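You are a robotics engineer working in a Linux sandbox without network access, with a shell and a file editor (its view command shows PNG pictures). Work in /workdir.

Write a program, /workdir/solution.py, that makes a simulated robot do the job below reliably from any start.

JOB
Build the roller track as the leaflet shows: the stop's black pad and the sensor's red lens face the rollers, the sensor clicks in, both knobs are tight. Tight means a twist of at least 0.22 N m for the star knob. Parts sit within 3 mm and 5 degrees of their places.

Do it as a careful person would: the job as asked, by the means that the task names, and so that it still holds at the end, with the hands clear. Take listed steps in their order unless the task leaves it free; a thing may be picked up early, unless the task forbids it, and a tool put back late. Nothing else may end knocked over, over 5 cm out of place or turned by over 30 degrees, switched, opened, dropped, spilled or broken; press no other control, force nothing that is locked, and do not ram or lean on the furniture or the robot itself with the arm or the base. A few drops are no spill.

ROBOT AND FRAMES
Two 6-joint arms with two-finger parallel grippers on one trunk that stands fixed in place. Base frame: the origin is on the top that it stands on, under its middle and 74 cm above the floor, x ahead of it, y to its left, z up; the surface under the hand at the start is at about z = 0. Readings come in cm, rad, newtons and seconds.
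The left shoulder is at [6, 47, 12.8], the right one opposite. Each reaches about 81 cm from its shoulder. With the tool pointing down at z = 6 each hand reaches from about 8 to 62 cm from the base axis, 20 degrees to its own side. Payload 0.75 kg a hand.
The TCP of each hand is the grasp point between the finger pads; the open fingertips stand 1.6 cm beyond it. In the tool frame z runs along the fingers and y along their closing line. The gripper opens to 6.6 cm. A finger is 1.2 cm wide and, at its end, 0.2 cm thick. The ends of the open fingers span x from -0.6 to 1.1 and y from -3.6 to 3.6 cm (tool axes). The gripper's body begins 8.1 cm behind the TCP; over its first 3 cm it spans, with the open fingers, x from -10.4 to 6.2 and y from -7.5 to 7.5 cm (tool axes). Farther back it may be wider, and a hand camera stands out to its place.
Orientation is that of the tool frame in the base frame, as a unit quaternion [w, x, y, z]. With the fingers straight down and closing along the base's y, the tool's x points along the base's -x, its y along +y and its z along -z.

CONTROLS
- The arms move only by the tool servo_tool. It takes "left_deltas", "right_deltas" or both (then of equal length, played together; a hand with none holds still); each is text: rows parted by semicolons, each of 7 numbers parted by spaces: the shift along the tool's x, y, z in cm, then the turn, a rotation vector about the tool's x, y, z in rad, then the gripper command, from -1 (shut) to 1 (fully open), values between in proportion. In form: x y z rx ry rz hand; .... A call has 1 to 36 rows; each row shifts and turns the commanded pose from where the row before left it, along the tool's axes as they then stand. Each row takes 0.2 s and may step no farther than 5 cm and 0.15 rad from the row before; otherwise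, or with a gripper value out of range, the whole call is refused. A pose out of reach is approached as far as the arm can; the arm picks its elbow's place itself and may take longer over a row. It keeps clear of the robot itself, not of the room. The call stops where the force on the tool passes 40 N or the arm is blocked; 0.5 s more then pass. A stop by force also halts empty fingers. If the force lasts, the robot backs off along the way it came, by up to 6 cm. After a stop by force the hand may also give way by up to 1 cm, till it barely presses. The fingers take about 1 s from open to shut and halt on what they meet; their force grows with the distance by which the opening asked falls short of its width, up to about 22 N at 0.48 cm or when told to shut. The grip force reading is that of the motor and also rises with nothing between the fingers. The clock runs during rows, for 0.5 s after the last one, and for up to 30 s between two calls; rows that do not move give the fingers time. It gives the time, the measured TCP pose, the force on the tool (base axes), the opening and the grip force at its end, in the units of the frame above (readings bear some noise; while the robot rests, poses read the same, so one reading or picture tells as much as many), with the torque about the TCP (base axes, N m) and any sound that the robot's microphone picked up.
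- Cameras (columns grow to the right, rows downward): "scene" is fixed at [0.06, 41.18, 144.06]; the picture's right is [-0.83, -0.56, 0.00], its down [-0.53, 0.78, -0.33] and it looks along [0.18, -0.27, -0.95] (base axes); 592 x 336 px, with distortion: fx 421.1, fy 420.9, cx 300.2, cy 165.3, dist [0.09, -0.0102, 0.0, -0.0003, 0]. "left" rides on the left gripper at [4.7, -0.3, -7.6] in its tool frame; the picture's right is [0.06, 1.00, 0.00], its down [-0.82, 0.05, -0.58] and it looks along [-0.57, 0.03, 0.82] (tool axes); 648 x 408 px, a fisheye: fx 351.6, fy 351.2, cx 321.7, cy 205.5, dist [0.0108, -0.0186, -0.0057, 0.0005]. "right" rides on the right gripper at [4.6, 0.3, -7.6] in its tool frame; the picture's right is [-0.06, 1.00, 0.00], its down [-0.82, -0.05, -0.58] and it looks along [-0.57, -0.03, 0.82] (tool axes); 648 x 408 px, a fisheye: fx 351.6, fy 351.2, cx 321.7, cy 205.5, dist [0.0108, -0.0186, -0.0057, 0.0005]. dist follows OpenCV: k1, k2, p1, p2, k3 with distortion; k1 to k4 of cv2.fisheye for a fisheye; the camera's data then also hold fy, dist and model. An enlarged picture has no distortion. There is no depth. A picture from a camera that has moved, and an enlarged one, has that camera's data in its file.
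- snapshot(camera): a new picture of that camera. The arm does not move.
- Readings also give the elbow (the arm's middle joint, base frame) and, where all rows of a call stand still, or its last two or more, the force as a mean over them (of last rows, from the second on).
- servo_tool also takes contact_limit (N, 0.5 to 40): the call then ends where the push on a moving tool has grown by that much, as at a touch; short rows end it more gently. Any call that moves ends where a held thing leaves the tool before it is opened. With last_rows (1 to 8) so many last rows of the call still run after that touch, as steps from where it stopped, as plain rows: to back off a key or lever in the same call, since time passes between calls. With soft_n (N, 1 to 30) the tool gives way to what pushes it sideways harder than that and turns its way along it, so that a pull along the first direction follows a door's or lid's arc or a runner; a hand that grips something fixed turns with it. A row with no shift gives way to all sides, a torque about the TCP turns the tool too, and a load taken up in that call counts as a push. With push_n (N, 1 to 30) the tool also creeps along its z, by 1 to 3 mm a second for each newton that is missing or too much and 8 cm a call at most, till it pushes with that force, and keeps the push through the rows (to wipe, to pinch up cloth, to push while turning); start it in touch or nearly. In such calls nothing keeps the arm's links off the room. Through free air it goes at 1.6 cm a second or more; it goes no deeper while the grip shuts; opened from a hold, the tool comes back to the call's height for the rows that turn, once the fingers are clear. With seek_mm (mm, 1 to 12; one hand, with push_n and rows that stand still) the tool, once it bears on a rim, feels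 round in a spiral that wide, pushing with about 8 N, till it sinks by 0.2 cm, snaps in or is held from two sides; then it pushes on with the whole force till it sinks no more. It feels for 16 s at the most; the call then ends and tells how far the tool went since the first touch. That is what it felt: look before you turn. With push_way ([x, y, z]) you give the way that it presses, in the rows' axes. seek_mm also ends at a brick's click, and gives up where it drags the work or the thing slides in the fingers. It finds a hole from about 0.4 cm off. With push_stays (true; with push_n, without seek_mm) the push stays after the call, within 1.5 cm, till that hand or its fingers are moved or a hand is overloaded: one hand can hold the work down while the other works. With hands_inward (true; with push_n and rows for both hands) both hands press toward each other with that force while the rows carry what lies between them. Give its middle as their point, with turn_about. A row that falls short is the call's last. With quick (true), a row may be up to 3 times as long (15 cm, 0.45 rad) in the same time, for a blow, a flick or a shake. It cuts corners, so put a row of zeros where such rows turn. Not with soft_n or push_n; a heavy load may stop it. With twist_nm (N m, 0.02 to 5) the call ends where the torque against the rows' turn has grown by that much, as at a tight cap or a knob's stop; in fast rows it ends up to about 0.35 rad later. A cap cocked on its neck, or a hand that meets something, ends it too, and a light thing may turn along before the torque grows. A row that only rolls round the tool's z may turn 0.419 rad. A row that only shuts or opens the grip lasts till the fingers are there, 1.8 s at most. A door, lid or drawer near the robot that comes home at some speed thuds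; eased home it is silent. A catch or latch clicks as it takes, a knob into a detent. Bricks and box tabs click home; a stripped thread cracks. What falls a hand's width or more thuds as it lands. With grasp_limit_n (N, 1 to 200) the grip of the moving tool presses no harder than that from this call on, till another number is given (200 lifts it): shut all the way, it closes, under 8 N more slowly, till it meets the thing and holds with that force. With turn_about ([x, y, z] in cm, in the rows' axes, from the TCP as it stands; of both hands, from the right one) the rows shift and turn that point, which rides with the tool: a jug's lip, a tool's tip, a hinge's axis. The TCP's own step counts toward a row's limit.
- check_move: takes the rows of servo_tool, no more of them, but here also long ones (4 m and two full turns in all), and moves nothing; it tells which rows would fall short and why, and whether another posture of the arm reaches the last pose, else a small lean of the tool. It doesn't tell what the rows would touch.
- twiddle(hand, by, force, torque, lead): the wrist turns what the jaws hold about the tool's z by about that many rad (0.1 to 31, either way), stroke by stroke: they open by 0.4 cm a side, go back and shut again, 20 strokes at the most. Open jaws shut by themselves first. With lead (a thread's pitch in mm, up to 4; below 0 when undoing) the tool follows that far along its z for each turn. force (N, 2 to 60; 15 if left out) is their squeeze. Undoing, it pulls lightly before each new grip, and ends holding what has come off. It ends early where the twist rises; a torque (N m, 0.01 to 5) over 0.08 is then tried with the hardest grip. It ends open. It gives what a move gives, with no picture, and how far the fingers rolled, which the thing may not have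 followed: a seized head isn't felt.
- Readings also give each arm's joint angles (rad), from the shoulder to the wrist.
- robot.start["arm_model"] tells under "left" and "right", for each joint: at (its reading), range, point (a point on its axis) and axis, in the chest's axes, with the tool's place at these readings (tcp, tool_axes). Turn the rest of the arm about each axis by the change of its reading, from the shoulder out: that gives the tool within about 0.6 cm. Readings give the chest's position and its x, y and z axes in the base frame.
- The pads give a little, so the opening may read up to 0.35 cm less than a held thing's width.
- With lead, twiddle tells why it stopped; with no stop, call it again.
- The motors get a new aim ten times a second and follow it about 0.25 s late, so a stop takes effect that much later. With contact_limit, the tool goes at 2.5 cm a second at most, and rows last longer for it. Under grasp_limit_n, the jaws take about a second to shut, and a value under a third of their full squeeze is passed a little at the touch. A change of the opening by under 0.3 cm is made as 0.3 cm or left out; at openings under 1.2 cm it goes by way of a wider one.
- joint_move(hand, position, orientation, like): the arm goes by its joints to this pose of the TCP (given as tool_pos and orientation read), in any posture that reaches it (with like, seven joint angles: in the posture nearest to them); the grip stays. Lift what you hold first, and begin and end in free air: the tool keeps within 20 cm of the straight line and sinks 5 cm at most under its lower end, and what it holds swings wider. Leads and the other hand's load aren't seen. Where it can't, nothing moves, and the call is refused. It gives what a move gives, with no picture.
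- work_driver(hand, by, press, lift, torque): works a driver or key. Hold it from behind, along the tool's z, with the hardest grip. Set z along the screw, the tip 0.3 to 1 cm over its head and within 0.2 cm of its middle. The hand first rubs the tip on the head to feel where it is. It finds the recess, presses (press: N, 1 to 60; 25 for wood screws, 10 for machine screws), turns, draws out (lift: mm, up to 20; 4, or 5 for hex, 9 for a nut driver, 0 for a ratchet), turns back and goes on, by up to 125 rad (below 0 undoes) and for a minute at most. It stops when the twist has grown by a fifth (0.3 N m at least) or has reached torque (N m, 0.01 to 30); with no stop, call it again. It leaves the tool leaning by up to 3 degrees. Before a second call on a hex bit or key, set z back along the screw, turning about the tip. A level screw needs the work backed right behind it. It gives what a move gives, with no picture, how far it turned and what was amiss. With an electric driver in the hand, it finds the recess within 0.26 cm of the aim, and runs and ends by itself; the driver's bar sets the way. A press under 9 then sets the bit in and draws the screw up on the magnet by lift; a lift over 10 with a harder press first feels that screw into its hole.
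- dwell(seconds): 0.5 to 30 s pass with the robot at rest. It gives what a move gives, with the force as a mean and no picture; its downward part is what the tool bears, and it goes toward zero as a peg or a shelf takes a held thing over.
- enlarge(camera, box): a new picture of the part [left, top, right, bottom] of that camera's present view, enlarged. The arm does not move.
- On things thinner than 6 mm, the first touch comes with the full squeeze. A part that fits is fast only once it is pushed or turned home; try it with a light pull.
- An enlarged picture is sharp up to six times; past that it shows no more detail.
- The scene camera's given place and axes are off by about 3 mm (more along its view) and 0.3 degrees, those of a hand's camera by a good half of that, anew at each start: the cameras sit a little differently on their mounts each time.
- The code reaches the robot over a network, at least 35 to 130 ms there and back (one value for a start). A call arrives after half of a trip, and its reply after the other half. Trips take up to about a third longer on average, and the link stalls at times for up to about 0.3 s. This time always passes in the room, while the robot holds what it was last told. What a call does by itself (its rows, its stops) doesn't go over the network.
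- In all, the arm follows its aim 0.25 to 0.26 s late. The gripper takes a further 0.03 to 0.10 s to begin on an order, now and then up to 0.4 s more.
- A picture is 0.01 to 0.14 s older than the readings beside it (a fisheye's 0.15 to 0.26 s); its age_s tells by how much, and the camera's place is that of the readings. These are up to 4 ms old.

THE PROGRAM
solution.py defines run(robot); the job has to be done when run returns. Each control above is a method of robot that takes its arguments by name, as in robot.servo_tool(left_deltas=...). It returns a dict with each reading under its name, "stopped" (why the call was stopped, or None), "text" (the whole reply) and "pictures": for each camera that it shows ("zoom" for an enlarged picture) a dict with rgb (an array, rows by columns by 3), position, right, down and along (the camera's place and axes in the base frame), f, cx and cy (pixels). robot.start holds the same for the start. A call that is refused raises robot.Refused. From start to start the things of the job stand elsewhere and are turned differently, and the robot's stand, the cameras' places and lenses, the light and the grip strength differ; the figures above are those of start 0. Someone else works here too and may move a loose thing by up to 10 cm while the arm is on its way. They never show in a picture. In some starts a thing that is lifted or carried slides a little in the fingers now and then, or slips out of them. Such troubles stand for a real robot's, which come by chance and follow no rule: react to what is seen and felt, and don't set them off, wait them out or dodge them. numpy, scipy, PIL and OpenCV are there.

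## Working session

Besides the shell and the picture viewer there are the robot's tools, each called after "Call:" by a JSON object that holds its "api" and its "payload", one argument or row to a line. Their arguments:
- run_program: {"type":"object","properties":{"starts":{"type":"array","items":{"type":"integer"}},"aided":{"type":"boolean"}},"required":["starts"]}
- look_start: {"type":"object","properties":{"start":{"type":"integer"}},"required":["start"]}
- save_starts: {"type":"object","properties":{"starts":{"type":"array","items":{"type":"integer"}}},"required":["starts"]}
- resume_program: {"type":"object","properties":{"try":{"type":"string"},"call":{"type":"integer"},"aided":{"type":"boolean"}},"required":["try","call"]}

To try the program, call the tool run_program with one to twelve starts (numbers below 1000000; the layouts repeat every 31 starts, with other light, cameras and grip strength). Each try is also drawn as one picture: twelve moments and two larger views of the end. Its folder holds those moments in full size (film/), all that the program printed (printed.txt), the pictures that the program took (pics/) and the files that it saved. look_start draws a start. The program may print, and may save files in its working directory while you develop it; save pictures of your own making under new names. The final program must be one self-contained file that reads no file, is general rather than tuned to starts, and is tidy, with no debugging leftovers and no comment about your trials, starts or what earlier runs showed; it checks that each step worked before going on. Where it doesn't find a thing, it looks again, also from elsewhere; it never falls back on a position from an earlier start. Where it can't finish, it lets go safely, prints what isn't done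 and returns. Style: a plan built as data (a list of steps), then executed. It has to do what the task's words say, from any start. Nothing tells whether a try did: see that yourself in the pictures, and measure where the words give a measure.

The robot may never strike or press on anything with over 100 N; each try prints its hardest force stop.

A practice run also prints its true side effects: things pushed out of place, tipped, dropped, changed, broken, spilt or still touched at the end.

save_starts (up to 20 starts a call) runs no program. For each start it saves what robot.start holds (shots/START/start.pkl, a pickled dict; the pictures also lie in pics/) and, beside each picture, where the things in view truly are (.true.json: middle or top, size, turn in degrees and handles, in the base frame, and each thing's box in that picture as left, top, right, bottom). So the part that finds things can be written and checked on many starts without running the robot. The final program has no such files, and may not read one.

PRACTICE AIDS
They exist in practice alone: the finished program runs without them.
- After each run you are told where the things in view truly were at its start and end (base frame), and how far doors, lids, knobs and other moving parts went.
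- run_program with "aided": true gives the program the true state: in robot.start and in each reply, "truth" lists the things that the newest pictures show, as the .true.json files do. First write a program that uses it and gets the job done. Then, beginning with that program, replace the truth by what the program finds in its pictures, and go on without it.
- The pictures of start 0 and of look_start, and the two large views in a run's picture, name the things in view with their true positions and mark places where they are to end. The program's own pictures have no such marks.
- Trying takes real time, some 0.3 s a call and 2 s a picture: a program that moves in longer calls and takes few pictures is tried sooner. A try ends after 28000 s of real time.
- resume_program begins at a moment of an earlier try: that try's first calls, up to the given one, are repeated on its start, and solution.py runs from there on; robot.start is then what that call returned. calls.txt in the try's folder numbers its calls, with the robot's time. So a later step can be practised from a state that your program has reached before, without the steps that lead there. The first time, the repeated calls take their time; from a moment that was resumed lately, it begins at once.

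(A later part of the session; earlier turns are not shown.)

```bash
cd /workdir; cat src/f_cell.py
```

```text
# --------------------------------------------------------------------------------------
# The work cell: looking, finding things, and getting about
# --------------------------------------------------------------------------------------

KIT = [FRAME, CRADLE, CRADLE, *[BRAKE] * 2, *[STEEL] * 4, LEAFLET, BENCH, GUIDE, GUIDE, STOP, SENSOR, KNOB, KNOB]
ANYWHERE = (6, -72), (76, 72)
STRETCHES = {FRAME: ((10, -28), (52, 28)), LEAFLET: ((50, -30), (85, 30)), BENCH: ((62, -95), (100, -50))}
SHAKE = np.diag(np.r_[np.full(3, 0.02), np.full(3, 0.04 * DEG)] ** 2)      # of a camera, from picture to picture
SIGHT = rot_y(-22 * DEG) @ UP       # a line of sight of the hand's camera that the fingers leave free

HEIGHTS = (0, 1.5, 3, 4.5)          # at which a fallen part is looked for

Sighting = collections.namedtuple("Sighting", "score shown match belief")
Guess = collections.namedtuple("Guess", "place covariance score shown met", defaults=(0, 0, 0))


class Cell:
    def __init__(self, robot):
        self.robot, self.belief, self.resting = robot, Belief(), True
        self.arms = [Arm(name, self.belief, self.call, robot.start) for name in SIDES]
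        self.scene = Camera(self.belief, "scene", robot.start["pictures"]["scene"])
        self.things = [Thing(self.belief, kind) for kind in KIT]
        self.frame, self.sounds = self.things[0], ""

    def call(self, name, **arguments):
        try:
            reply = getattr(self.robot, name)(**arguments)
        except self.robot.Refused as refusal:
            raise Setback(f"{name} was refused: {refusal}") from refusal
        DEV.called(self, name, arguments, reply)  #D
        if "left_tool_pos" in reply:
            self.resting = name == "dwell"
            self.sounds += "".join(line for line in reply["text"].splitlines() if line.startswith("heard"))
            for arm in self.arms:
                arm.update(reply)
        return reply

    def other(self, arm):
        return self.arms[1 - self.arms.index(arm)]

    def standing(self, without=()):
        """The things that have been found and are not in a hand."""
        return [t for t in self.things if t.found and t.base not in self.arms and t not in without]

    def missing(self):
        return [t for t in self.things if t.local is None]

    def obstacles(self, without=()):
        return [(TOP, pose()), (TRUNK, pose())] + [t.body for t in self.standing(without)]

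    # Looking

    def picture(self, camera, around=None):
        """A new view from the camera; given points in the room, the part around them, enlarged."""
        if not self.resting:
            self.call("dwell", seconds=0.5)
        if around is None:
            return View(self.call("snapshot", camera=camera.name)["pictures"][camera.name], camera)
        size, pixels = camera.lens.size, camera.lens.project(around)
        half = np.clip(np.ptp(pixels, axis=0) / 2 + 12, size / 12, size / 2)
        middle = np.clip((pixels.max(0) + pixels.min(0)) / 2, half, size - half)
        corners = [int(value) for value in np.r_[middle - half, middle + half]]
        return View(self.call("enlarge", camera=camera.name, box=corners)["pictures"]["zoom"], camera)

    def all_round(self, arm, thing):
        """Views of a thing that is near a hand: from that hand, from above and from the other hand."""
        around = np.vstack([self.outline([thing]), thing.centre + box((-4, 4), (-4, 4), (-2,))])
        return [self.picture(arm.camera), self.picture(self.scene, around), self.picture(self.other(arm).camera, around)]

    def blockers(self, camera, without=(), own_fingers=True):
        """All that may hide something from the camera."""
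        bodies = [t.body for t in self.things if t.found and t not in without and t.kind is not BENCH]
        bodies += [(TRUNK, pose())] + [body for arm in self.arms if arm is not camera.base for body in arm.bodies()]
        return bodies + [(shape, camera.pose @ T) for shape, T in camera.riders if own_fingers]

    def in_sight(self, view, points, without=()):
        return view.shows(points) & ~hidden(points, view.camera.pose[:3, 3], self.blockers(view.camera, without))

    def fit(self, view, things):
        camera = view.camera
        slopes = np.vstack([node.slopes() for node in [camera] + things])
        spread = slopes @ self.belief.covariance @ slopes.T
        spread[:6, :6] += SHAKE
        others = self.blockers(camera, things, own_fingers=False)
        return Fit(view, camera.pose, [t.body for t in things], spread, others, camera.riders), slopes

    def learn(self, views, things, guesses=3):
        """Corrects the belief by one view after another, leaving out the things that do not fit in each."""
        score, shown, met = 0, [], []
        for view in views:
            fit, slopes = self.fit(view, things)
            score += fit.solve(guesses).score
            shown, met = shown + [fit.shown], met + [fit.shown * fit.match]
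            DEV.fitted(self, view.camera, things, fit, "w" * (guesses > 3))  #D
            seen = [t for t, match, length in zip(things, fit.match, fit.shown) if length > 5 and match >= 0.5]
            if 0 < len(seen) < (fit.shown > 5).sum():
                fit, slopes = self.fit(view, seen)
                fit.solve(8)
            if seen:
                self.belief.absorb(fit, slopes)
        return Sighting(score, np.sum(shown, axis=0), np.sum(met, axis=0) / np.sum(shown, axis=0), self.belief.save())

    def measure(self, views, things, strays=()):
        """Learns from the things that the views show. Returns those, and those that are clearly gone.

        `strays` pairs things with how far they may have been moved; that is believed only where it
        fits all the views together clearly better.
        """
        before, best = self.belief.save(), self.learn(views, things)
        for thing, spread in strays:
            k = things.index(thing)
            for order in [views, views[::-1]][:len(views)]:
                if best.match[k] < 0.8 and best.shown[k] > 20:
                    self.belief.restore(before)
                    thing.loosen(spread)
                    wide = self.learn(order, things, 8)
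                    DEV.log("stray?", thing.kind.name, "%.2f -> %.2f, %.1f -> %.1f" % (best.match[k], wide.match[k], best.score, wide.score))  #D
                    if wide.match[k] > max(best.match[k] + 0.08, 0.65) and wide.score > best.score + 10 + 0.06 * best.shown[k]:
                        DEV.log("STRAY", thing.kind.name, "%.2f -> %.2f, %.1f -> %.1f" % (best.match[k], wide.match[k], best.score, wide.score))  #D
                        best = wide
        self.belief.restore(best.belief)
        return ([t for t, match, shown in zip(things, best.match, best.shown) if shown > 5 and match >= 0.5],
                [t for t, match, shown in zip(things, best.match, best.shown) if shown > 40 and match < 0.3])

    def sort_out(self, view, thing):
        """Settles which way round a thing lies, and returns the fit of that way."""
        fits = []
        for mix_up in [pose()] + thing.kind.mix_ups:
            fit, _ = self.fit(view, [thing])
            fit.start[1], fit.root = fit.start[1] @ mix_up, block_diag(np.eye(6), adjoint(inverse(mix_up))) @ fit.root
            fits.append((fit.solve(), mix_up))
        fit, mix_up = max(fits, key=lambda pair: pair[0].score)
        if len(fits) > 1: DEV.log("sort", thing.kind.name, ["%.1f/%.2f" % (f.score, f.match[0]) for f, _ in fits])  #D
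        thing.turn(mix_up)
        return fit

    def track(self):
        """The frame, and those of the parts on it whose edges tell well where it is."""
        return [self.frame] + [t for t in self.things if t.fitted and t.kind in (STOP, GUIDE)]

    def outline(self, things):
        return np.vstack([apply(t.pose, t.kind.skin) for t in things])

    # Finding

    def bench_colour(self, view):
        points = box(range(8, 70, 3), range(-60, 61, 3), (0,))
        points = points[self.in_sight(view, points)]
        return np.median(view.colours(view.project(points)), axis=0) if len(points) else np.full(3, 100.0)

    def roller_sort(self, view, roller):
        """Tells by its brightness which sort a roller is; None if too little of it shows."""
        core = apply(roller.pose, roller.kind.core)
        core = core[self.in_sight(view, core, [roller])]
        if len(core) < 10:
            return None
        shade = (np.median(view.colours(view.project(core))[:, 1]) + 10) / (self.bench_colour(view)[1] + 10)
        DEV.log("shade %.2f" % shade)  #D
        return STEEL if shade > 0.62 else BRAKE

    def sweep(self, view, kind, stretch, rests, heights, count):
        """Yields promising poses of a thing of the kind, each with the doubt about it."""
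        placings = [flat(0, 0, yaw * DEG, height) @ rest for rest in rests for height in heights for yaw in kind.yaws]
        fallen, degrees = len(heights) > 1, min(40 / kind.shape.radius, 12)
        for merit, place in Sweep(view, *stretch, self.blockers(view.camera)).best(kind, placings, count):
            DEV.log("sweep", view.camera.name, kind.name, "%.2f" % merit, place[:3, 3])  #D
            if merit > (0.2 if not kind.tint else 0.35 if fallen else 0.5):
                yield place, on_bench(0.8, degrees) + fallen * np.r_[0, 0, 0.8, np.full(2, max(degrees, 6) * DEG), 0]

    def candidates(self, view, kind, stretch, fallen):
        """Yields places where a thing of the kind may be: a pose, the doubt about it, and the base it is given on."""
        if kind in ROLLERS:
            for cradle, bed in itertools.product([t for t in self.standing() if t.kind is CRADLE], CRADLE_BEDS):
                yield bed, np.r_[0.08, 0.3, 0.03, 0.003, 0, 0.008], cradle
        if fallen or kind not in ROLLERS:
            ways = (kind.rests, HEIGHTS) if fallen else (kind.rests[:1], HEIGHTS[:1])
            for place, spread in self.sweep(view, kind, stretch or STRETCHES.get(kind, ANYWHERE), *ways, 4):
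                yield place, spread, None

    def seek(self, view, things, stretch=None, eager=False):
        """Looks in a view for things whose places are unknown, and makes sure of each in an enlarged picture.

        An eager look asks for less, and allows for parts that have fallen.
        """
        zoom = None
        for kind in dict.fromkeys(t.kind for t in things):
            wanted = [t for t in things if t.kind is kind and not t.found]
            for place, spread, base in self.candidates(view, kind, stretch, eager and bool(kind.grasps)) if wanted else ():
                thing, others = wanted[0], self.obstacles()
                thing.put(place, spread, base)
                if kind.tint:
                    outline = self.outline([base or thing])
                    shown = self.in_sight(view, outline, [base, thing] + [t for t in self.things if base and t.base is base])
                    if (distance(apply(thing.pose, kind.core), others).min() < -0.5 * eager or shown.mean() < 0.55 - 0.2 * eager
                            or kind in ROLLERS and self.roller_sort(view, thing) is not kind):
                        thing.lose()
                        continue
                    if not (zoom and zoom.shows(outline, 12).all()):
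                        zoom = self.picture(view.camera, outline)
                fit = self.sort_out(zoom if kind.tint else view, thing)
                if (fit.match[0] > 0.72 - 0.1 * eager and fit.shown[0] > 12 and self.measure([fit.view], [thing])[0]
                        and (eager or not kind.tint or distance(apply(thing.pose, kind.core), others).min() > -0.2)):
                    thing.last = thing.centre if eager and kind.grasps else None
                    wanted.remove(thing)
                    if not wanted:
                        break
                else:
                    DEV.fitted(self, view.camera, [thing], fit, "no")  #D
                    thing.lose()

    def vantages(self, targets):
        """Yields the scene camera, then the hands' cameras as they look at one target after another on their sides."""
        for arm in self.arms:
            self.park(arm)
        yield self.scene
        for x, y in targets:
            for arm in self.arms:
                self.park(self.other(arm))
                self.view_from(arm, np.array([x, y * arm.side, 0]), 44, pitch=-10)
                yield arm.camera
        yield self.scene

    def search(self, things, targets=((32, 31), (50, 32), (52, 8), (32, 48), (30, 5))):
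        """Looks from one place after another till the things are found; the second time round it asks for less."""
        for eager in (False, True):
            for camera in self.vantages(targets):
                self.seek(self.picture(camera), things, eager=eager)
                if all(t.found for t in things):
                    return
        DEV.log("NOT FOUND", [t.kind.name for t in things if not t.found])  #D

    # Getting about

    def clearance(self, arm, tools, gap, without=(), loaded=True, far=8.5):
        """How much room the arm, the hand and what it holds have at each of the poses."""
        tools, (points, radii) = np.array(tools), hand_balls(gap)
        if arm.held and loaded:
            points = np.vstack([points, apply(arm.held.local, arm.held.kind.skin)])
        radii = np.r_[radii, np.zeros(len(points) - len(radii)), np.full(6, 6.0)]
        bodies = self.obstacles(without) + (self.other(arm).bodies() if loaded else [])
        return (distance(np.hstack([apply(tools, points), arm.balls(tools)]), bodies, far) - radii).min(axis=1)

    def travel(self, arm, goal):
        """Takes the hand to a pose by the lowest way that keeps clear of everything."""
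        if not np.isfinite(arm.strain(goal)):
            raise Setback(f"the {arm.name} hand cannot get there")
        if not arm.aim_known:
            arm.take_aim()
        routes = []
        for height, stretch in ((0, 0), (8, 59), (12, 59), (16, 58), (20, 56), (12, 53), (24, 52), (24, 45), (30, 50)):
            vias = [arm.within_reach(raised(T, max(height - T[2, 3], 0)), stretch) for T in (arm.pose, goal) if height]
            vias = [forward(arm.side, np.clip(arm.joints(T), LOWEST + arm.offsets, HIGHEST + arm.offsets)) for T in vias]
            stations = [arm.pose] + [T @ nudge(arm.bend) for T in vias] + [goal]
            legs = [arm.leg(a, b) for a, b in zip(stations, stations[1:]) if np.abs(a - b).max() > 1e-3 or b is goal]
            tools = np.array([forward(arm.side, q) for q in np.vstack(legs)]) @ nudge(arm.bend)
            room, tips = self.clearance(arm, tools, arm.opening or arm.gap), apply(tools, box((-8, 8), (0,), (0,)))
            gone = np.r_[0, np.cumsum(np.linalg.norm(np.diff(tips, axis=0), axis=2).max(axis=1))]
            needed = np.minimum(np.minimum(room[0] + 0.2 * gone, room[-1] + 0.2 * (gone[-1] - gone)) - 0.15, 2)
            least = np.minimum(np.minimum(room[0] + 0.02 * gone, room[-1] + 0.02 * (gone[-1] - gone)) - 0.15, 0.5)
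            routes.append(((room - least).min() >= 0, (room - needed).min(), legs))
            if routes[-1][1] >= 0:
                break
        passable, _, legs = max(routes, key=lambda route: route[:2])
        DEV.log("travel", arm.name, goal[:3, 3], "routes", np.array([r[1] for r in routes]), "%.2f %.2f" % (room[0], room[-1]))  #D
        if not passable:
            raise Setback(f"the {arm.name} hand has no clear way")
        arm.swing(legs)

    def hover(self, arm, tool, back=0.0, up=0.0):
        """Takes the hand about so far back from a pose and so far above it. Tells whether there was room."""
        for share in (1, 0.8, 1.3, 0.6, 1.7, 0.4, 0.2):
            goal = arm.within_reach(raised(tool @ pose((0, 0, -back * share)), up * share))
            if np.isfinite(arm.strain(goal)) and self.clearance(arm, [goal], arm.opening or arm.gap)[0] > 0.4:
                self.travel(arm, goal)
                return True
        return False

    def view_from(self, arm, target, away, yaw=0, pitch=0):
        """Brings the hand's camera about so far from a point, facing it, and tells whether there was room.

        Its yaw counts from straight outward.
        """
        outward = np.arctan2(*(target - shoulder(arm.side))[1::-1])
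        choices = np.array(list(itertools.product(range(-120, 121, 20), range(-20, 41, 10), (1, 0.8, 1.25))))
        tools = []
        for aside, tilt, scale in choices:
            R = rot_z(outward + aside * DEG) @ rot_y(-tilt * DEG) @ DOWN
            tools.append(pose(target - R @ (away * scale * SIGHT + arm.camera.local[:3, 3]), R))
        costs = 0.2 * arm.strain(np.array(tools)) + (((choices - (yaw, pitch, 1)) / (40, 15, 0.15)) ** 2).sum(1)
        for k in np.argsort(costs)[:min(np.isfinite(costs).sum(), 60)]:
            if self.clearance(arm, [tools[k]], WIDE)[0] > 2:
                self.travel(arm, tools[k])
                return True
        return False

    def park(self, arm):
        """Takes the hand out of the way, with its camera facing the middle of the bench."""
        place = pose((33, 45 * arm.side, 22), rot_z(-arm.side * 92 * DEG) @ rot_y(-10 * DEG) @ DOWN)
        if np.abs(arm.joints(place) - arm.q).max() > 0.15:
            self.travel(arm, place)

    def find_frame(self):
        if not self.frame.found:
            self.search([self.frame], ((30, 0), (26, 6), (34, -6)))
        if not self.frame.found:
            raise Setback("the frame is not to be seen")

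    def survey(self):
        """Finds the frame, learns the arms' errors by looking at it from several sides, and finds the rest."""
        self.find_frame()
        for arm in self.arms:
            for away, yaw, pitch in ((38, 0, -10), (28, 70, 0), (28, -70, 0), (24, 0, 10)):
                self.view_from(arm, self.frame.centre, away, yaw, pitch)
                view = self.picture(arm.camera)
                if yaw > 0:
                    self.sort_out(view, self.frame)
                self.measure([view], [self.frame])
            self.park(arm)
        self.search(self.missing())

    def miss(self, thing):
        """Notes that a thing is no longer where it was."""
        for lost in [t for t in self.things if t.found and t.base is thing and thing is not self.frame] + [thing]:
            lost.last, lost.turned = lost.centre, 0.0
            lost.lose()

    def weigh(self, view, thing, guess):
        """A guess at a thing's pose, corrected by one more view."""
        thing.put(guess.place, np.zeros(6))
        self.belief.fade(thing.span, 1, guess.covariance)
        fit = self.fit(view, [thing])[0].solve()
        thing.lose()
        return Guess(fit.poses[1], fit.covariance[6:, 6:], guess.score + fit.score,
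                     guess.shown + fit.shown[0], guess.met + fit.shown[0] * fit.match[0])

    def guess(self, view, thing, place, spread):
        """Guesses at a thing's pose: one for each way round that it may lie at a place."""
        for mix_up in [pose()] + thing.kind.mix_ups:
            thing.put(place @ mix_up, spread)
            yield self.weigh(view, thing, Guess(thing.pose, self.belief.covariance[thing.span, thing.span].copy()))

    def examine(self, arm, thing):
        """Settles how a part lies that has been glimpsed, by weighing all that it could be from three sides."""
        kind, glimpse, centre, guesses, views = thing.kind, thing.pose, thing.centre, [], 0
        around, stretch = np.vstack([self.outline([thing]), centre + box(*[(-3, 3)] * 3)]), (centre[:2] - 4, centre[:2] + 4)
        thing.lose()
        for yaw, pitch in ((0, -10), (70, 20), (-70, 20), (0, 35), (120, 10), (-120, 10)):
            if views == 3 or not self.view_from(arm, centre, 20 + kind.shape.radius, yaw, pitch):
                continue
            view = self.picture(arm.camera, around)
            if self.in_sight(view, apply(glimpse, kind.skin)).mean() < 0.4:
                continue
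            places = [] if guesses else [(glimpse, on_bench(0.3, 2))] + [
                found for rest in kind.rests for found in self.sweep(view, kind, stretch, [rest], HEIGHTS, 1)]
            guesses = [self.weigh(view, thing, guess) for guess in guesses]
            guesses += [guess for found in places for guess in self.guess(view, thing, *found)]
            guesses, views = sorted(guesses, key=lambda guess: -guess.score)[:12], views + 1
            DEV.guessed(self, view, thing, guesses)  #D
        for guess in guesses if views > 1 else ():
            room = distance(apply(guess.place, kind.shape.at), self.obstacles()).min()
            if guess.met > 0.65 * guess.shown and abs(room) < 0.6:
                thing.put(guess.place, on_bench(0.3, 2) + np.r_[0, 0, 0.05, 0.01, 0.01, 0])
                thing.fallen = [max(kind.rests, key=lambda rest: rest[2, :3] @ guess.place[2, :3])]
                level = thing.level(thing.fallen[0])
                if np.abs(apply(level, kind.skin) - self.outline([thing])).max() < 0.45:
                    thing.put(level, on_bench(0.3, 2))
                return

    def look_around(self, thing):
        """Looks for a thing near where it was last, from one side after another."""
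        place = thing.last
        for arm in sorted(self.arms, key=lambda a: np.linalg.norm(shoulder(a.side) - place)):
            self.park(self.other(arm))
            arm.set_opening(0 if arm.held else WIDE)
            for away, yaw, pitch in ((32, 0, -10), (26, 70, 10), (26, -70, 10)):
                if not thing.found and self.view_from(arm, place * (1, 1, 0), away, yaw, pitch):
                    self.seek(self.picture(arm.camera), [thing], (place[:2] - 18, place[:2] + 18), eager=True)
                if thing.found and thing.kind.grasps:
                    self.examine(arm, thing)
                if thing.found:
                    return

    def look_for_lost(self):
        """Looks for what has got lost, or has been glimpsed only once: first near there, then everywhere."""
        for thing in [t for t in self.things if t.last is not None]:
            self.look_around(thing)
            if not thing.found:
                self.search([thing])
                if thing.found and thing.last is not None:
                    self.look_around(thing)
            thing.last = None
```

```bash
cd /workdir; cat src/h_skills.py
```

```text
# --------------------------------------------------------------------------------------
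# Taking parts up and setting them down
# --------------------------------------------------------------------------------------

IN_FINGERS = np.r_[0.2, 0.04, 0.2, 1 * DEG, 2 * DEG, 0.7 * DEG]      # the doubt about a part just grasped
SLIDING = np.array([1, 0, 1, 0, 1, 0])                               # the ways in which the pads leave it free
SLIPPED = np.r_[0.9, 0, 0.9, 0, 10 * DEG, 0]                         # how far it may have gone in them


def inspect(cell, arm, thing, shift):
    """Looks at a thing and its neighbours with the hand's camera, and tells how far it lies from where it was thought."""
    outline = cell.outline([thing])
    group = [thing] + [t for t in cell.standing([thing]) if t.kind.tint and not t.base and distance(outline, [t.body]).min() < 6]
    for member in [t for t in group if not t.base and t is not cell.frame]:
        member.loosen(on_bench(shift, shift * 40 / member.kind.shape.radius))
    view, first = cell.picture(arm.camera), shift > 0.3
    if thing.kind.mix_ups and first:
        cell.sort_out(view, thing)
    seen, gone = cell.measure([view], group, [] if thing.base else [(thing, on_bench(1.5, 10))])
    if thing not in seen or first and thing.kind in ROLLERS and cell.roller_sort(view, thing) not in (None, thing.kind):
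        gone.append(thing)
    gone = [t for t in gone if t is not cell.frame]
    for lost in gone:
        if lost in cell.standing():
            cell.miss(lost)
    if gone:
        raise Setback(f"the {gone[-1].kind.name} is not where it was")
    return np.linalg.norm(cell.outline([thing]) - outline, axis=1).max()


def grip(cell, thing, transfer):
    """Brings the fingers around a thing from close by, watching it all the way, and shuts them on it."""
    arm, grasp = transfer.arm, transfer.grasp
    thing.failed.append((arm, grasp))
    arm.set_opening(transfer.opening)
    cell.travel(arm, arm.within_reach(thing.pose @ grasp.pose @ pose((0, 0, -2.8)), STRETCH - 0.01))
    if inspect(cell, arm, thing, 0.1) > 1:
        raise Setback(f"the {thing.kind.name} has been moved")
    tool = thing.pose @ grasp.pose
    arm.settle(arm.within_reach(tool @ pose((0, 0, -2.8)), STRETCH), box((-3, 3), (0,), (0,)), 0.3, 2)
    arm.line(tool)
    arm.settle(tool, box((-3, 3), (0,), (0,)), 0.14, 4)
    if inspect(cell, arm, thing, 0.05) > 0.7:
        raise Setback(f"the {thing.kind.name} has been moved")
    before = inverse(arm.pose) @ thing.pose
    arm.set_opening(0)
    DEV.log("GRIP", thing.kind.name, arm.gap, difference(tool, arm.pose) / ([1] * 3 + [DEG] * 3))  #D
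    if abs(arm.gap - grasp.width + 0.08) > 0.35:
        arm.set_opening(transfer.opening)
        if thing in cell.standing():
            cell.miss(thing)
        raise Setback(f"the {thing.kind.name} was not grasped")
    arm.held, arm.grasp, thing.failed = thing, grasp, []
    # The pads centre the thing between them and square it up; the rest stays as it was seen.
    thing.put(nudge(difference(pose(), before @ grasp.pose) * SLIDING) @ inverse(grasp.pose), IN_FINGERS, arm)


def pick(cell, thing, seat):
    """Takes a thing up in the way that suits its seat, and returns the arm that holds it."""
    for _ in range(3):
        transfer = plan_transfer(cell, thing, seat) or plan_handover(cell, thing)
        if not transfer:
            cell.miss(thing)
            raise Setback(f"no way is seen to bring the {thing.kind.name} to its place")
        arm = transfer.arm
        cell.park(cell.other(arm))
        arm.set_opening(WIDE)
        if not cell.hover(arm, thing.pose @ transfer.grasp.pose, 8, 3):
            cell.view_from(arm, thing.centre, 24)
        if inspect(cell, arm, thing, 0.4) < 1:
            break
    grip(cell, thing, transfer)
    arm.line(arm.within_reach(raised(arm.pose, 1.5), STRETCH + 0.15), 0.5)
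    arm.line(arm.within_reach(raised(arm.pose, 3)))
    DEV.drop(cell, arm, "lift")  #D
    return hand_over(cell, thing, transfer) if transfer.then else arm


def hand_over(cell, thing, transfer):
    """Passes a thing from one hand to the other, and returns the arm that then holds it."""
    giver, taker = transfer.arm, transfer.then.arm
    cell.travel(giver, tool_for(giver, transfer.spot))
    sight_load(cell, giver)
    cell.hover(taker, thing.pose @ transfer.then.grasp.pose, 8)
    inspect(cell, taker, thing, 0)
    grip(cell, thing, transfer.then)
    giver.held = None
    giver.set_opening(transfer.opening)
    withdraw(giver, 6)
    giver.set_opening(WIDE)
    cell.park(giver)
    return taker


def withdraw(arm, by=4.0):
    """Draws the open fingers back from what they are around."""
    for share in (0.5, 0.5):
        arm.line(arm.within_reach(arm.pose @ pose((0, 0, -by * share)), STRETCH + 0.15))


def release(arm, place, spread, base=None):
    thing, arm.held = arm.held, None
    arm.set_opening(min(arm.gap + SLACK, WIDE))
    thing.put(place, spread, base)
    withdraw(arm)
    arm.set_opening(WIDE)


def tool_for(arm, place, height=0.0):
    """The pose of the tool that has the held thing so high above a place."""
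    return raised(place, height) @ inverse(arm.held.local)


def sight_load(cell, arm):
    """Measures how the thing sits in the fingers and where the frame is beside it. Returns what showed, and what is gone."""
    thing = arm.held
    thing.loosen(IN_FINGERS * SLIDING)
    cell.frame.loosen(on_bench(0.08, 0.25))
    result = cell.measure(cell.all_round(arm, thing), [thing] + cell.track(), [(thing, SLIPPED), (cell.frame, on_bench(1.2, 3))])  #D
    DEV.log("inhand", thing.local[:3, 3], turn_vector(thing.local) / DEG, "sd", np.sqrt(np.diag(cell.belief.covariance)[thing.span]) / ([1] * 3 + [DEG] * 3))  #D
    return result  #D
    return cell.measure(cell.all_round(arm, thing), [thing] + cell.track(), [(thing, SLIPPED), (cell.frame, on_bench(1.2, 3))])  #F


def set_down(cell, arm, spot):
    cell.hover(arm, tool_for(arm, spot), up=3)
    sight_load(cell, arm)
    arm.line(arm.within_reach(tool_for(arm, spot, 1), STRETCH))
    arm.settle(tool_for(arm, spot, 1), apply(arm.held.local, arm.held.kind.skin[:8]), 0.2, 3)
    arm.line(tool_for(arm, spot, -0.2), 0.4, free=False)
    release(arm, spot, on_bench(0.3, 4))


def put_aside(cell, arm):
    """Lays what the hand holds on the bench, however it sits in the fingers; it has to be looked for afterwards."""
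    thing, tool = arm.held, way_down(cell, arm)
    cell.travel(arm, raised(tool, 1.2))
    arm.line(tool, 0.2, free=False)
    release(arm, thing.pose, on_bench(1, 10))
    cell.miss(thing)


def bring(cell, thing, seat):
    """Gets the thing into a hand that can put it on its seat, and returns that hand's arm."""
    for _ in range(6):
        arm = thing.base if thing.base in cell.arms else pick(cell, thing, seat)
        transfer = plan_transfer(cell, thing, seat)
        if not transfer:
            put_aside(cell, arm)
            break
        if transfer.spot is None:
            return arm
        set_down(cell, arm, transfer.spot)
    raise Setback(f"the {thing.kind.name} does not come into a fit grasp")


# --------------------------------------------------------------------------------------
# Fitting parts to the frame
# --------------------------------------------------------------------------------------

ON_SEAT = np.r_[0.08, 0.08, 0.06, 0.3 * DEG, 1.5 * DEG, 0.3 * DEG]   # the doubt about a part that lies in its seat
ASTRAY = np.r_[0.6, 0.6, 1.0, 5 * DEG, 6 * DEG, 3 * DEG]             # and about one that does not
LEAD = 0.125 / (2 * np.pi)      # how far a knob goes down for each rad
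THREAD = 33.0                   # how far it turns from the top of its stud to the rail
AROUND_KNOB = 5.2               # the opening with which the fingers swing past it
TIGHT = 0.42                    # the twist read at the wrist, in N m, with a margin for its friction


class Seat:
    """A part's pose on the frame.

    The `way` in is a list of the part's poses as seen from the seat: it is lined up at the first,
    to within `aim`, and each further one lies just past a point where it may catch. `lean` is how
    far the hand may lean while it puts it there, and `roll` how far the hand should be free to turn.
    """

    def __init__(self, place, way, aim, lean=55 * DEG, roll=0.0):
        self.pose, self.way, self.aim, self.lean, self.roll = place, way, aim, lean, roll


def over(height, aside=0.0, tilt=0.0):
    """A pose over a seat, shifted along its y and tilted by so many degrees about its x."""
    return pose((0, aside, height), rot_x(tilt * DEG))


def tool_at(cell, arm, seat, twin, station):
    """The pose of the tool that has the held part, turned by the twin, at a station on its way to the seat."""
    return tool_for(arm, cell.frame.pose @ seat.pose @ station @ twin)


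def handiest(cell, arm, tools, seat):
    """Which of the poses of the tool suits the arm best at this seat, and how far the hand can turn on from it."""
    angles = np.linspace(0, seat.roll, 13 if seat.roll else 1)
    rolled = np.concatenate([tools @ flat(0, 0, angle) for angle in angles])
    free = cell.clearance(arm, rolled, AROUND_KNOB, cell.things, loaded=False).reshape(len(angles), -1) > 0.7
    free &= arm.side * (arm.joints(tools) - arm.offsets)[:, 5] - angles[:, None] > -2.6
    steps = np.cumprod(free, axis=0).sum(axis=0)
    best = (arm.strain(tools) - 3 * steps).argmin()
    return best, angles[max(steps[best] - 1, 0)]


def line_up(cell, thing, seat):
    """Holds the part just over its seat.

    Returns the arm, the twin by which the part will lie turned, and how far the hand can turn there.
    """
    twins = np.array(thing.kind.twins)
    for _ in range(4):
        arm = bring(cell, thing, seat)
        DEV.checkpoint(cell)  #D
        best, roll = handiest(cell, arm, tool_at(cell, arm, seat, twins, seat.way[0]), seat)
        before = tool_at(cell, arm, seat, twins[best], seat.way[0])
        if not cell.hover(arm, before, up=1.5):
            raise Setback(f"there is no room for the {thing.kind.name} over its place")
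        DEV.drop(cell, arm, "seat")  #D
        seen, gone = sight_load(cell, arm)
        if thing in gone and arm.gap > 0.5:
            put_aside(cell, arm)
            raise Setback(f"the {thing.kind.name} is not seen in the fingers")
        if not set(seen) & set(cell.track()):
            cell.miss(cell.frame)
            raise Setback("the frame is not where it was")
        tool = tool_at(cell, arm, seat, twins[best], seat.way[0])
        if (np.linalg.norm(difference(before, tool).reshape(2, 3), axis=1) < (0.6, 3 * DEG)).all():
            break
    arm.line(tool)
    arm.settle(tool, apply(thing.local, thing.kind.skin[:8]), seat.aim)
    return arm, twins[best], roll


def lower(cell, arm, seat, twin):
    """Lowers the part to its seat, feeling about where it catches."""
    thing = arm.held

    def short_of(station):
        return thing.centre[2] - apply(cell.frame.pose @ seat.pose @ station @ twin, thing.kind.shape.centre)[2]

    for station in seat.way[1:]:
        if short_of(station) > -0.45:
            arm.line(tool_at(cell, arm, seat, twin, station), 0.3, free=False)
        DEV.log("gate %.2f" % station[2, 3], difference(cell.frame.pose @ seat.pose @ station @ twin, thing.pose) / ([1] * 3 + [DEG] * 3), arm.force)  #D
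        if short_of(station) + max(arm.force[2], 0) / 25 > 0.42:
            DEV.log("CAUGHT")  #D
            arm.feel_for_hole(8, 4)
            DEV.log("sought", difference(cell.frame.pose @ seat.pose @ twin, thing.pose) / ([1] * 3 + [DEG] * 3), arm.force)  #D
            if short_of(station) > 0.2:
                raise Setback(f"the {thing.kind.name} does not go in")
    if arm.aim_known or short_of(over(0)) > 0.3:
        arm.line(tool_at(cell, arm, seat, twin, over(-0.2)), 0.3, free=False)
    DEV.log("down", difference(cell.frame.pose @ seat.pose @ twin, thing.pose) / ([1] * 3 + [DEG] * 3), arm.force)  #D
    if short_of(over(0)) > 0.48:
        raise Setback(f"the {thing.kind.name} does not go home")


def is_fast(arm):
    """Tries with a light pull whether what the hand holds is fast."""
    low = arm.pose
    arm.line(raised(low, 0.4), 0.3, free=False)
    rise, pull = arm.pose[2, 3] - low[2, 3], -arm.force[2]
    DEV.log("pulled", arm.force, "rise %.2f" % rise)  #D
    arm.line(raised(low, -0.1), 0.3, free=False)
    return rise < 0.12 or rise < 0.25 and pull > 8


def lay_in(cell, thing, seat):
    arm, twin, _ = line_up(cell, thing, seat)
    lower(cell, arm, seat, twin)
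    release(arm, seat.pose @ twin, ON_SEAT, cell.frame)
    return arm


def over_top(cell, arm, thing):
    """The handiest pose of the tool that has the lowest point of the shut fingertips on the middle of the thing's top."""
    top = apply(thing.pose, (0, 0, thing.kind.shape.corners[:, 2].max()))
    leans = [turn(lean * DEG) for lean in box(range(-20, 21, 10), range(-20, 21, 10), (0,))]
    tools = np.array([pose(top, lean @ rot_z(yaw * DEG) @ DOWN) for lean in leans for yaw in range(0, 360, 30)])
    tools = np.array([T @ pose((-0.42 + np.clip(4 * T[2, 0], -0.45, 0.45), 0, -TIP)) for T in tools])
    costs = np.maximum(arm.strain(tools), arm.strain(raised(tools, 1.5))) + 30 * (1 + tools[:, 2, 2]) + 10 * np.abs(tools[:, 2, 0])
    return tools[np.where(cell.clearance(arm, tools, 0, [thing]) > 0.08, costs, np.inf).argmin()]


def press_on(cell, arm, thing):
    """Pushes on a thing's top, harder and harder and keeping it upright, till it is heard to click."""
    arm.set_opening(0)
    grasp = inverse(thing.pose) @ over_top(cell, arm, thing)
    cell.hover(arm, thing.pose @ grasp, up=1.5)
    cell.measure([cell.picture(arm.camera)], [thing] + cell.track())
    tool = thing.pose @ grasp
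    arm.line(raised(tool, 0.5))
    arm.settle(raised(tool, 0.5), np.array([(0.42, 0, TIP)]), 0.12, 4)
    arm.line(tool, 0.3, free=False)
    for _ in range(25):
        drift = (arm.pose - tool)[:3, 3] * (1, 1, 0)
        force = 3 if np.linalg.norm(drift) < 0.16 else 0.5
        if clicked(cell) or arm.force[2] > 30 or arm.bear_down(force, -0.7 * drift)["cut short"]:
            break
        DEV.log("pressed", (arm.pose - tool)[:3, 3], arm.force)  #D
    arm.line(arm.within_reach(raised(tool, 1.5), STRETCH), 0.4, free=False)
    arm.set_opening(WIDE)
    thing.loosen(2 * ON_SEAT)


def click_in(cell, thing, seat):
    """Stands the part in its socket, then presses it home."""
    if not is_seated(cell, thing, seat) or thing.tries % 2:
        cell.sounds, thing.arm = "", lay_in(cell, thing, seat)
        check_seated(cell, thing.arm, thing, seat)
    if not clicked(cell):
        press_on(cell, thing.arm, thing)
    if not clicked(cell):
        raise Setback(f"the {thing.kind.name} does not click in")
    return thing.arm


def clicked(cell):
    return "snap" in cell.sounds or "click" in cell.sounds


def start_thread(cell, knob, seat):
    """Sets the knob on its stud and turns it, till a light pull finds it fast. Returns the arm."""
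    for _ in range(5):
        arm, twin, roll = line_up(cell, knob, seat)
        arm.line(tool_at(cell, arm, seat, twin, seat.way[1]), 0.3, free=False)
        DEV.log("touch", difference(cell.frame.pose @ seat.pose @ twin, knob.pose) / ([1] * 3 + [DEG] * 3), arm.force)  #D
        arm.roll(roll)
        DEV.log("turned", difference(cell.frame.pose @ seat.pose @ twin, knob.pose) / ([1] * 3 + [DEG] * 3), arm.force)  #D
        if is_fast(arm):
            knob.turned, knob.arm = roll, arm
            leave_on_stud(cell, arm, knob, seat)
            return arm
        arm.roll(-roll)
        arm.line(raised(arm.pose, 1.5), 0.3, free=False)
    raise Setback("the knob does not take to its thread")


def leave_on_stud(cell, arm, knob, seat):
    """Opens the fingers around a knob that is on its thread."""
    yaw, height = heading(inverse(cell.frame.pose) @ arm.pose), max(THREAD - knob.turned, 0) * LEAD
    knob.put(seat.pose @ flat(0, 0, yaw, height), np.r_[0.03, 0.03, 0.05, 0, 0, 4 * DEG], cell.frame)
    arm.held = None
    arm.set_opening(AROUND_KNOB)


def stroke(cell, arm, knob, seat):
    """Grips the knob square and on its axis, and turns it. Returns how far, and the twist if it stalled."""
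    tools = np.array([knob.pose @ flat(0, 0, k * np.pi / 3) @ KNOB.grasps[0].pose for k in range(6)])
    best, roll = handiest(cell, arm, tools, seat)
    if np.linalg.norm((tools[best] - arm.pose)[:3, 3]) > 1:
        arm.set_opening(AROUND_KNOB)
        cell.hover(arm, tools[best], 2.5)
        arm.line(tools[best])
    arm.roll(arm.side * (arm.q - arm.joints(tools[best]))[5], 0.35)
    cell.frame.loosen(on_bench(0.15, 0.3))
    seen, _ = cell.measure([cell.picture(arm.camera)], [knob] + cell.track(), [(knob, np.r_[0, 0, 0.3, 0, 0, 15 * DEG])])
    if knob in seen:
        arm.settle(knob.pose @ flat(0, 0, best * np.pi / 3) @ KNOB.grasps[0].pose, box((-1.5, 1.5), (0,), (0,)), 0.1, 3)
    arm.set_opening(0)
    if arm.gap < 2.5:
        cell.miss(knob)
        raise Setback("the knob is not on its stud")
    gone, twist = arm.roll(roll, 0.3 if knob.turned + roll < THREAD - 3 else 0.12, twist_nm=0.15), 0.0
    DEV.log("stroke %.2f total %.1f" % (gone, knob.turned + gone), arm.force, arm.torque, "gap", arm.gap)  #D
    for _ in range(12 if gone < roll - 0.1 else 0):
        gone += arm.roll(0.05, 0.02)
        twist = max(twist, -arm.torque @ arm.pose[:3, 2])
        DEV.log("twist %.2f" % (-arm.torque @ arm.pose[:3, 2]))  #D
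        if twist > TIGHT + 0.08:
            break
    knob.turned += gone
    leave_on_stud(cell, arm, knob, seat)
    return gone, twist


def screw_on(cell, knob, seat):
    """Turns the knob till it is tight; short of the thread's length, only a second stall at the same place counts."""
    arm, stalled = knob.arm if knob.turned else start_thread(cell, knob, seat), False
    for _ in range(40):
        gone, twist = stroke(cell, arm, knob, seat)
        if twist > TIGHT and knob.turned > THREAD - 4 or stalled and gone < 0.7 and twist > TIGHT - 0.08:
            withdraw(arm)
            arm.set_opening(WIDE)
            return arm
        stalled = twist > TIGHT - 0.08
        if knob.turned > 2 * THREAD:
            break
    raise Setback("the knob does not come tight")


def is_seated(cell, thing, seat):
    """Whether the thing, as last seen, lies on the seat."""
    if thing.base is not cell.frame:
        return False
    skin = thing.kind.skin if thing.kind not in (*ROLLERS, KNOB) else thing.kind.axis
    off = [np.abs(apply(thing.local, skin) - apply(seat.pose @ twin, skin)).max(axis=0) for twin in thing.kind.twins]
    DEV.log("SEATED?", thing.kind.name, min(off, key=max), thing.local[:3, 3])  #D
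    return (np.array(off) < (0.35, 0.35, 0.5)).all(axis=1).any()


def check_seated(cell, arm, thing, seat):
    """Looks from all round at a part that has just been let go."""
    cell.frame.loosen(on_bench(0.1, 0.3))
    cell.hover(arm, arm.pose, up=5)
    if thing not in cell.measure(cell.all_round(arm, thing), [thing] + cell.track(), [(thing, ASTRAY)])[0]:
        cell.miss(thing)
    if not is_seated(cell, thing, seat):
        raise Setback(f"the {thing.kind.name} does not lie in its place")
```

```bash
cd /workdir; cat src/z_plan.py; cat dev/mockall.sh; ls start0/pics
```

```text
# --------------------------------------------------------------------------------------
# The plan, in the leaflet's order
# --------------------------------------------------------------------------------------

Step = collections.namedtuple("Step", "name kind skill seat")

# The stop's tongue has hardly any play between the sides. So one end goes down first, well inside
# its side, and is drawn against it; then the other end follows.
TONGUE_IN = [over(3.4, 0.3, 3), over(2.3, 0.3, 3), over(1.15, 0.3, 3), over(1.15, -0.3, 3), over(0.5, -0.3)]

PLAN = [
    *[Step(f"{kind.name} in slot {k + 1}", kind, lay_in, Seat(pose((SLOTS[k], 0, 3.4)), [over(1.55), over(0.35)], 0.15))
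      for k, kind in enumerate([STEEL] * 4 + [BRAKE] * 2)],
    Step("end stop in its slot", STOP, lay_in, Seat(pose((16.3, 0, 1.45)), TONGUE_IN, 0.09)),
    Step("sensor clicked in", SENSOR, click_in, Seat(pose((13.7, 14.1, 2.2)), [over(1.7), over(0.5)], 0.09)),
    *[Step(f"guide rail {k + 1} on its pins", GUIDE, lay_in,
           Seat(pose((0, y, SIDE_TOP)), [over(2.8), over(1.6), over(0.5)], 0.08))
      for k, y in enumerate((SIDE_Y, -SIDE_Y))],
    *[Step(f"star knob {k + 1} tight", KNOB, screw_on,
           Seat(pose((0, y, 5.67)), [over(1.25), over(0.35)], 0.06, lean=8 * DEG, roll=240 * DEG))
      for k, y in enumerate((SIDE_Y, -SIDE_Y))],
]
TRIES = 12


def part_for(cell, step):
    """The part to use in a step: the one in a hand or on the frame, else the nearest that has not given trouble."""
    parts = [t for t in cell.things if t.kind is step.kind and not t.fitted]
    if not any(t.found for t in parts):
        cell.search(parts)
        cell.look_for_lost()
    if not any(t.found for t in parts):
        raise Setback(f"no {step.kind.name} is to be seen")
    seat = (cell.frame.pose @ step.seat.pose)[:3, 3]
    return min([t for t in parts if t.found],
               key=lambda t: (t.base not in cell.arms + [cell.frame], t.tries // 3, np.linalg.norm(t.centre - seat)))


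def recover(cell):
    """Gets the hands into free air after a setback, and notes what has fallen."""
    for arm in cell.arms:
        if arm.held and arm.gap < 0.5:
            cell.miss(arm.held)
            arm.held = None
        if not arm.held and not arm.opening:
            arm.set_opening(min(arm.gap + SLACK, WIDE))
        for _ in range(4):
            if cell.clearance(arm, [arm.pose], arm.gap)[0] < 1:
                way = raised(arm.pose, 2) if arm.held else arm.pose @ pose((0, 0, -2))
                arm.line(arm.within_reach(way, STRETCH + 0.15), 0.5, free=False)


def attempt(cell, name, action):
    """Tries an action again and again, recovering in between. Tells whether it got done."""
    for count in range(TRIES):
        DEV.log("==== STEP", name, count)  #D
        DEV.checkpoint(cell)  #D
        try:
            if count:
                recover(cell)
            action()
            return True
        except Setback as setback:
            print(f"{name}: {setback}")
            DEV.log("SETBACK", setback)  #D
    return False


def carry_out(cell, step):
    cell.look_for_lost()
    cell.find_frame()
    part = part_for(cell, step)
    part.tries += 1
    check_seated(cell, step.skill(cell, part, step.seat), part, step.seat)
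    part.put(part.level(over(step.seat.pose[2, 3])), on_bench(0.04, 0.2), cell.frame)
    part.fitted = True


def finish(cell):
    """Sets down whatever is still held, and takes the hands clear."""
    for arm in cell.arms:
        if arm.held:
            put_aside(cell, arm)
    for arm in cell.arms:
        cell.park(arm)


def run(robot):
    cell, steps = Cell(robot), list(PLAN)  #F
    cell, steps = DEV.restore(robot) or Cell(robot), [PLAN[k] for k in DEV.opt.get("steps", range(12))]  #D
    if "resume" in DEV.opt or attempt(cell, "survey", cell.survey):  #D
    if attempt(cell, "survey", cell.survey):  #F
        DEV.state(cell)  #D
        if DEV.opt.get("recover"): recover(cell)  #D
        while steps and attempt(cell, steps[0].name, functools.partial(carry_out, cell, steps[0])):
            steps.pop(0)
    DEV.untwist(cell)  #D
    if not attempt(cell, "hands clear", functools.partial(finish, cell)):
        print("Not done: hands clear")
    print("Not done: " + ", ".join(step.name for step in steps) if steps else "The roller track is built.")
    DEV.state(cell)  #D
cd /workdir; export OMP_NUM_THREADS=1 OPENBLAS_NUM_THREADS=1
timeout 500 python3 dev/mock.py 0 1 2 3 4 5 6 7 > /tmp/m1 2>&1 & timeout 500 python3 dev/mock.py 8 9 10 11 12 13 14 15 > /tmp/m2 2>&1; wait; cat /tmp/m1 /tmp/m2 | cut -c1-330 | head -${1:-24}
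000_left.json
000_left.png
000_right.json
000_right.png
000_scene.json
000_scene.png
```

```bash
cd /workdir; grep -n "def untwist" -A32 dev/hooks.py; grep -l UNTWIST runs/*/dev.log; awk -F'|' '$1>=295 && $1<=322' runs/031_start93/dev.log | cut -c1-220; grep -h UNTWIST runs/031_start93/dev.log | tail -30
```

```text
103:    def untwist(s,cell):
104-        if not s.opt.get('untwist'): return
105-        G=s.G
106-        for knob in [t for t in cell.things if t.kind is G['KNOB'] and t.fitted][-1:]:
107-            arm=knob.arm; tools=np.array([knob.pose@G['flat'](0,0,k*np.pi/3)@G['KNOB'].grasps[0].pose for k in range(6)])
108-            T=tools[arm.strain(tools).argmin()]; arm.set_opening(5.2); cell.hover(arm,T,2.5); arm.line(T); arm.settle(T,G['box']((-1.5,1.5),(0,),(0,)),0.1,3); arm.set_opening(0)
109-            for k in range(45):
110-                arm.roll(-0.015); s.log('UNTWIST %.3f %.2f gap %.2f'%(arm.q[5],-arm.torque@arm.pose[:3,2],arm.gap))
111-            arm.set_opening(5.2); G['withdraw'](arm)
runs/030_start63/dev.log
runs/030_start67/dev.log
runs/030_start68/dev.log
runs/030_start69/dev.log
runs/030_start71/dev.log
runs/030_start72/dev.log
runs/031_start93/dev.log
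runs/031_start94/dev.log
runs/031_start95/dev.log
runs/031_start97/dev.log
296|490 settled 0.08
298|498   >> servo_tool {'twist_nm': 0.15} stopped in row 32 (left hand): the torque grew by the amount asked; the commanded pose is now the measured one stopped in row 32 (left hand): the torque grew by the amount asked
298|498 stroke 3.72 total 33.0 [ 1.3 -1.5  0.1] [ 0.17  0.27 -0.35] gap 3.26
299|499 twist 0.49
300|500 twist 0.52
305|506 travel left [38.31  7.58 16.45] routes [0.15] 1.91 2.50
310|509 fit#105  left  x2.2 star knob m0.97 n49 d0.11/0.3 e[-0.28  0.22  0.08] ; frame m0.84 n260 d0.17/0.4 e[-0.18  0.08  0.  ] ; guide rail m0.96 n126 d0.19/0.4 e[-0.21 -0.08 -0.09] ; guide rail m0.95 n172 d0.12/0.3 e[
310|509 fit#106  scene z x0.7 star knob m0.00 n0 d0.06/0.0 e[-0.25  0.24  0.07] ; frame m0.95 n57 d0.07/0.0 e[-0.17  0.15 -0.01] ; guide rail m0.00 n0 d0.08/0.0 e[-0.21  0.02 -0.1 ] ; guide rail m0.00 n0 d0.06/0.0 e[-0.1
310|509 fit#107  right z x2.0 star knob m0.86 n83 d0.06/0.2 e[-0.25  0.22  0.07] ; frame m0.87 n119 d0.08/0.1 e[-0.17  0.12 -0.01] ; guide rail m0.00 n0 d0.06/0.1 e[-0.21 -0.01 -0.09] ; guide rail m0.96 n281 d0.10/0.2 e[
310|509 SEATED? star knob [0.02 0.01 0.04] [ 0.02 11.4   5.71]
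311|511 travel left [38.25  7.53 10.89] routes [0.15] 2.50 1.26
315|521 settled 0.05
317|524 UNTWIST 0.443 -0.33 gap 3.26
318|524 UNTWIST 0.451 -0.43 gap 3.26
319|525 UNTWIST 0.455 -0.28 gap 3.26
320|526 UNTWIST 0.458 -0.27 gap 3.26
321|526 UNTWIST 0.462 -0.33 gap 3.26
322|527 UNTWIST 0.464 -0.25 gap 3.26
332|535 UNTWIST 0.499 -0.34 gap 3.26
333|536 UNTWIST 0.504 -0.32 gap 3.26
334|536 UNTWIST 0.509 -0.34 gap 3.26
335|537 UNTWIST 0.514 -0.28 gap 3.26
336|538 UNTWIST 0.520 -0.30 gap 3.26
337|539 UNTWIST 0.523 -0.32 gap 3.26
338|540 UNTWIST 0.528 -0.31 gap 3.26
339|540 UNTWIST 0.532 -0.31 gap 3.26
340|541 UNTWIST 0.535 -0.29 gap 3.26
341|542 UNTWIST 0.541 -0.30 gap 3.26
342|542 UNTWIST 0.544 -0.30 gap 3.26
343|543 UNTWIST 0.549 -0.28 gap 3.26
344|544 UNTWIST 0.556 -0.30 gap 3.26
345|545 UNTWIST 0.563 -0.28 gap 3.26
346|546 UNTWIST 0.570 -0.26 gap 3.26
347|546 UNTWIST 0.575 -0.22 gap 3.26
348|547 UNTWIST 0.579 -0.25 gap 3.26
349|548 UNTWIST 0.581 -0.25 gap 3.26
350|549 UNTWIST 0.588 -0.30 gap 3.26
351|549 UNTWIST 0.596 -0.22 gap 3.26
352|550 UNTWIST 0.603 -0.21 gap 3.26
353|551 UNTWIST 0.610 -0.24 gap 3.26
354|552 UNTWIST 0.619 -0.24 gap 3.26
355|552 UNTWIST 0.626 -0.21 gap 3.26
356|553 UNTWIST 0.635 -0.21 gap 3.26
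357|554 UNTWIST 0.643 -0.29 gap 3.26
358|555 UNTWIST 0.656 -0.24 gap 3.26
359|556 UNTWIST 0.664 -0.23 gap 3.26
360|556 UNTWIST 0.673 -0.24 gap 3.26
361|557 UNTWIST 0.682 -0.19 gap 3.26
```

```bash
cd /workdir; for r in $(grep -l UNTWIST runs/0[012]*/dev.log); do echo $r; grep -E "twist |UNTWIST" $r | cut -c1-100 | grep -v '>>' | tail -40 | tr '\n' ';' | sed 's/UNTWIST//g; s/gap [0-9.]*//g' ; echo; done; ls runs/031_start93
```

```text
calls.txt
cp
dev.log
film
film.png
fits
moves.pkl
pics
printed.txt
solution.py
```

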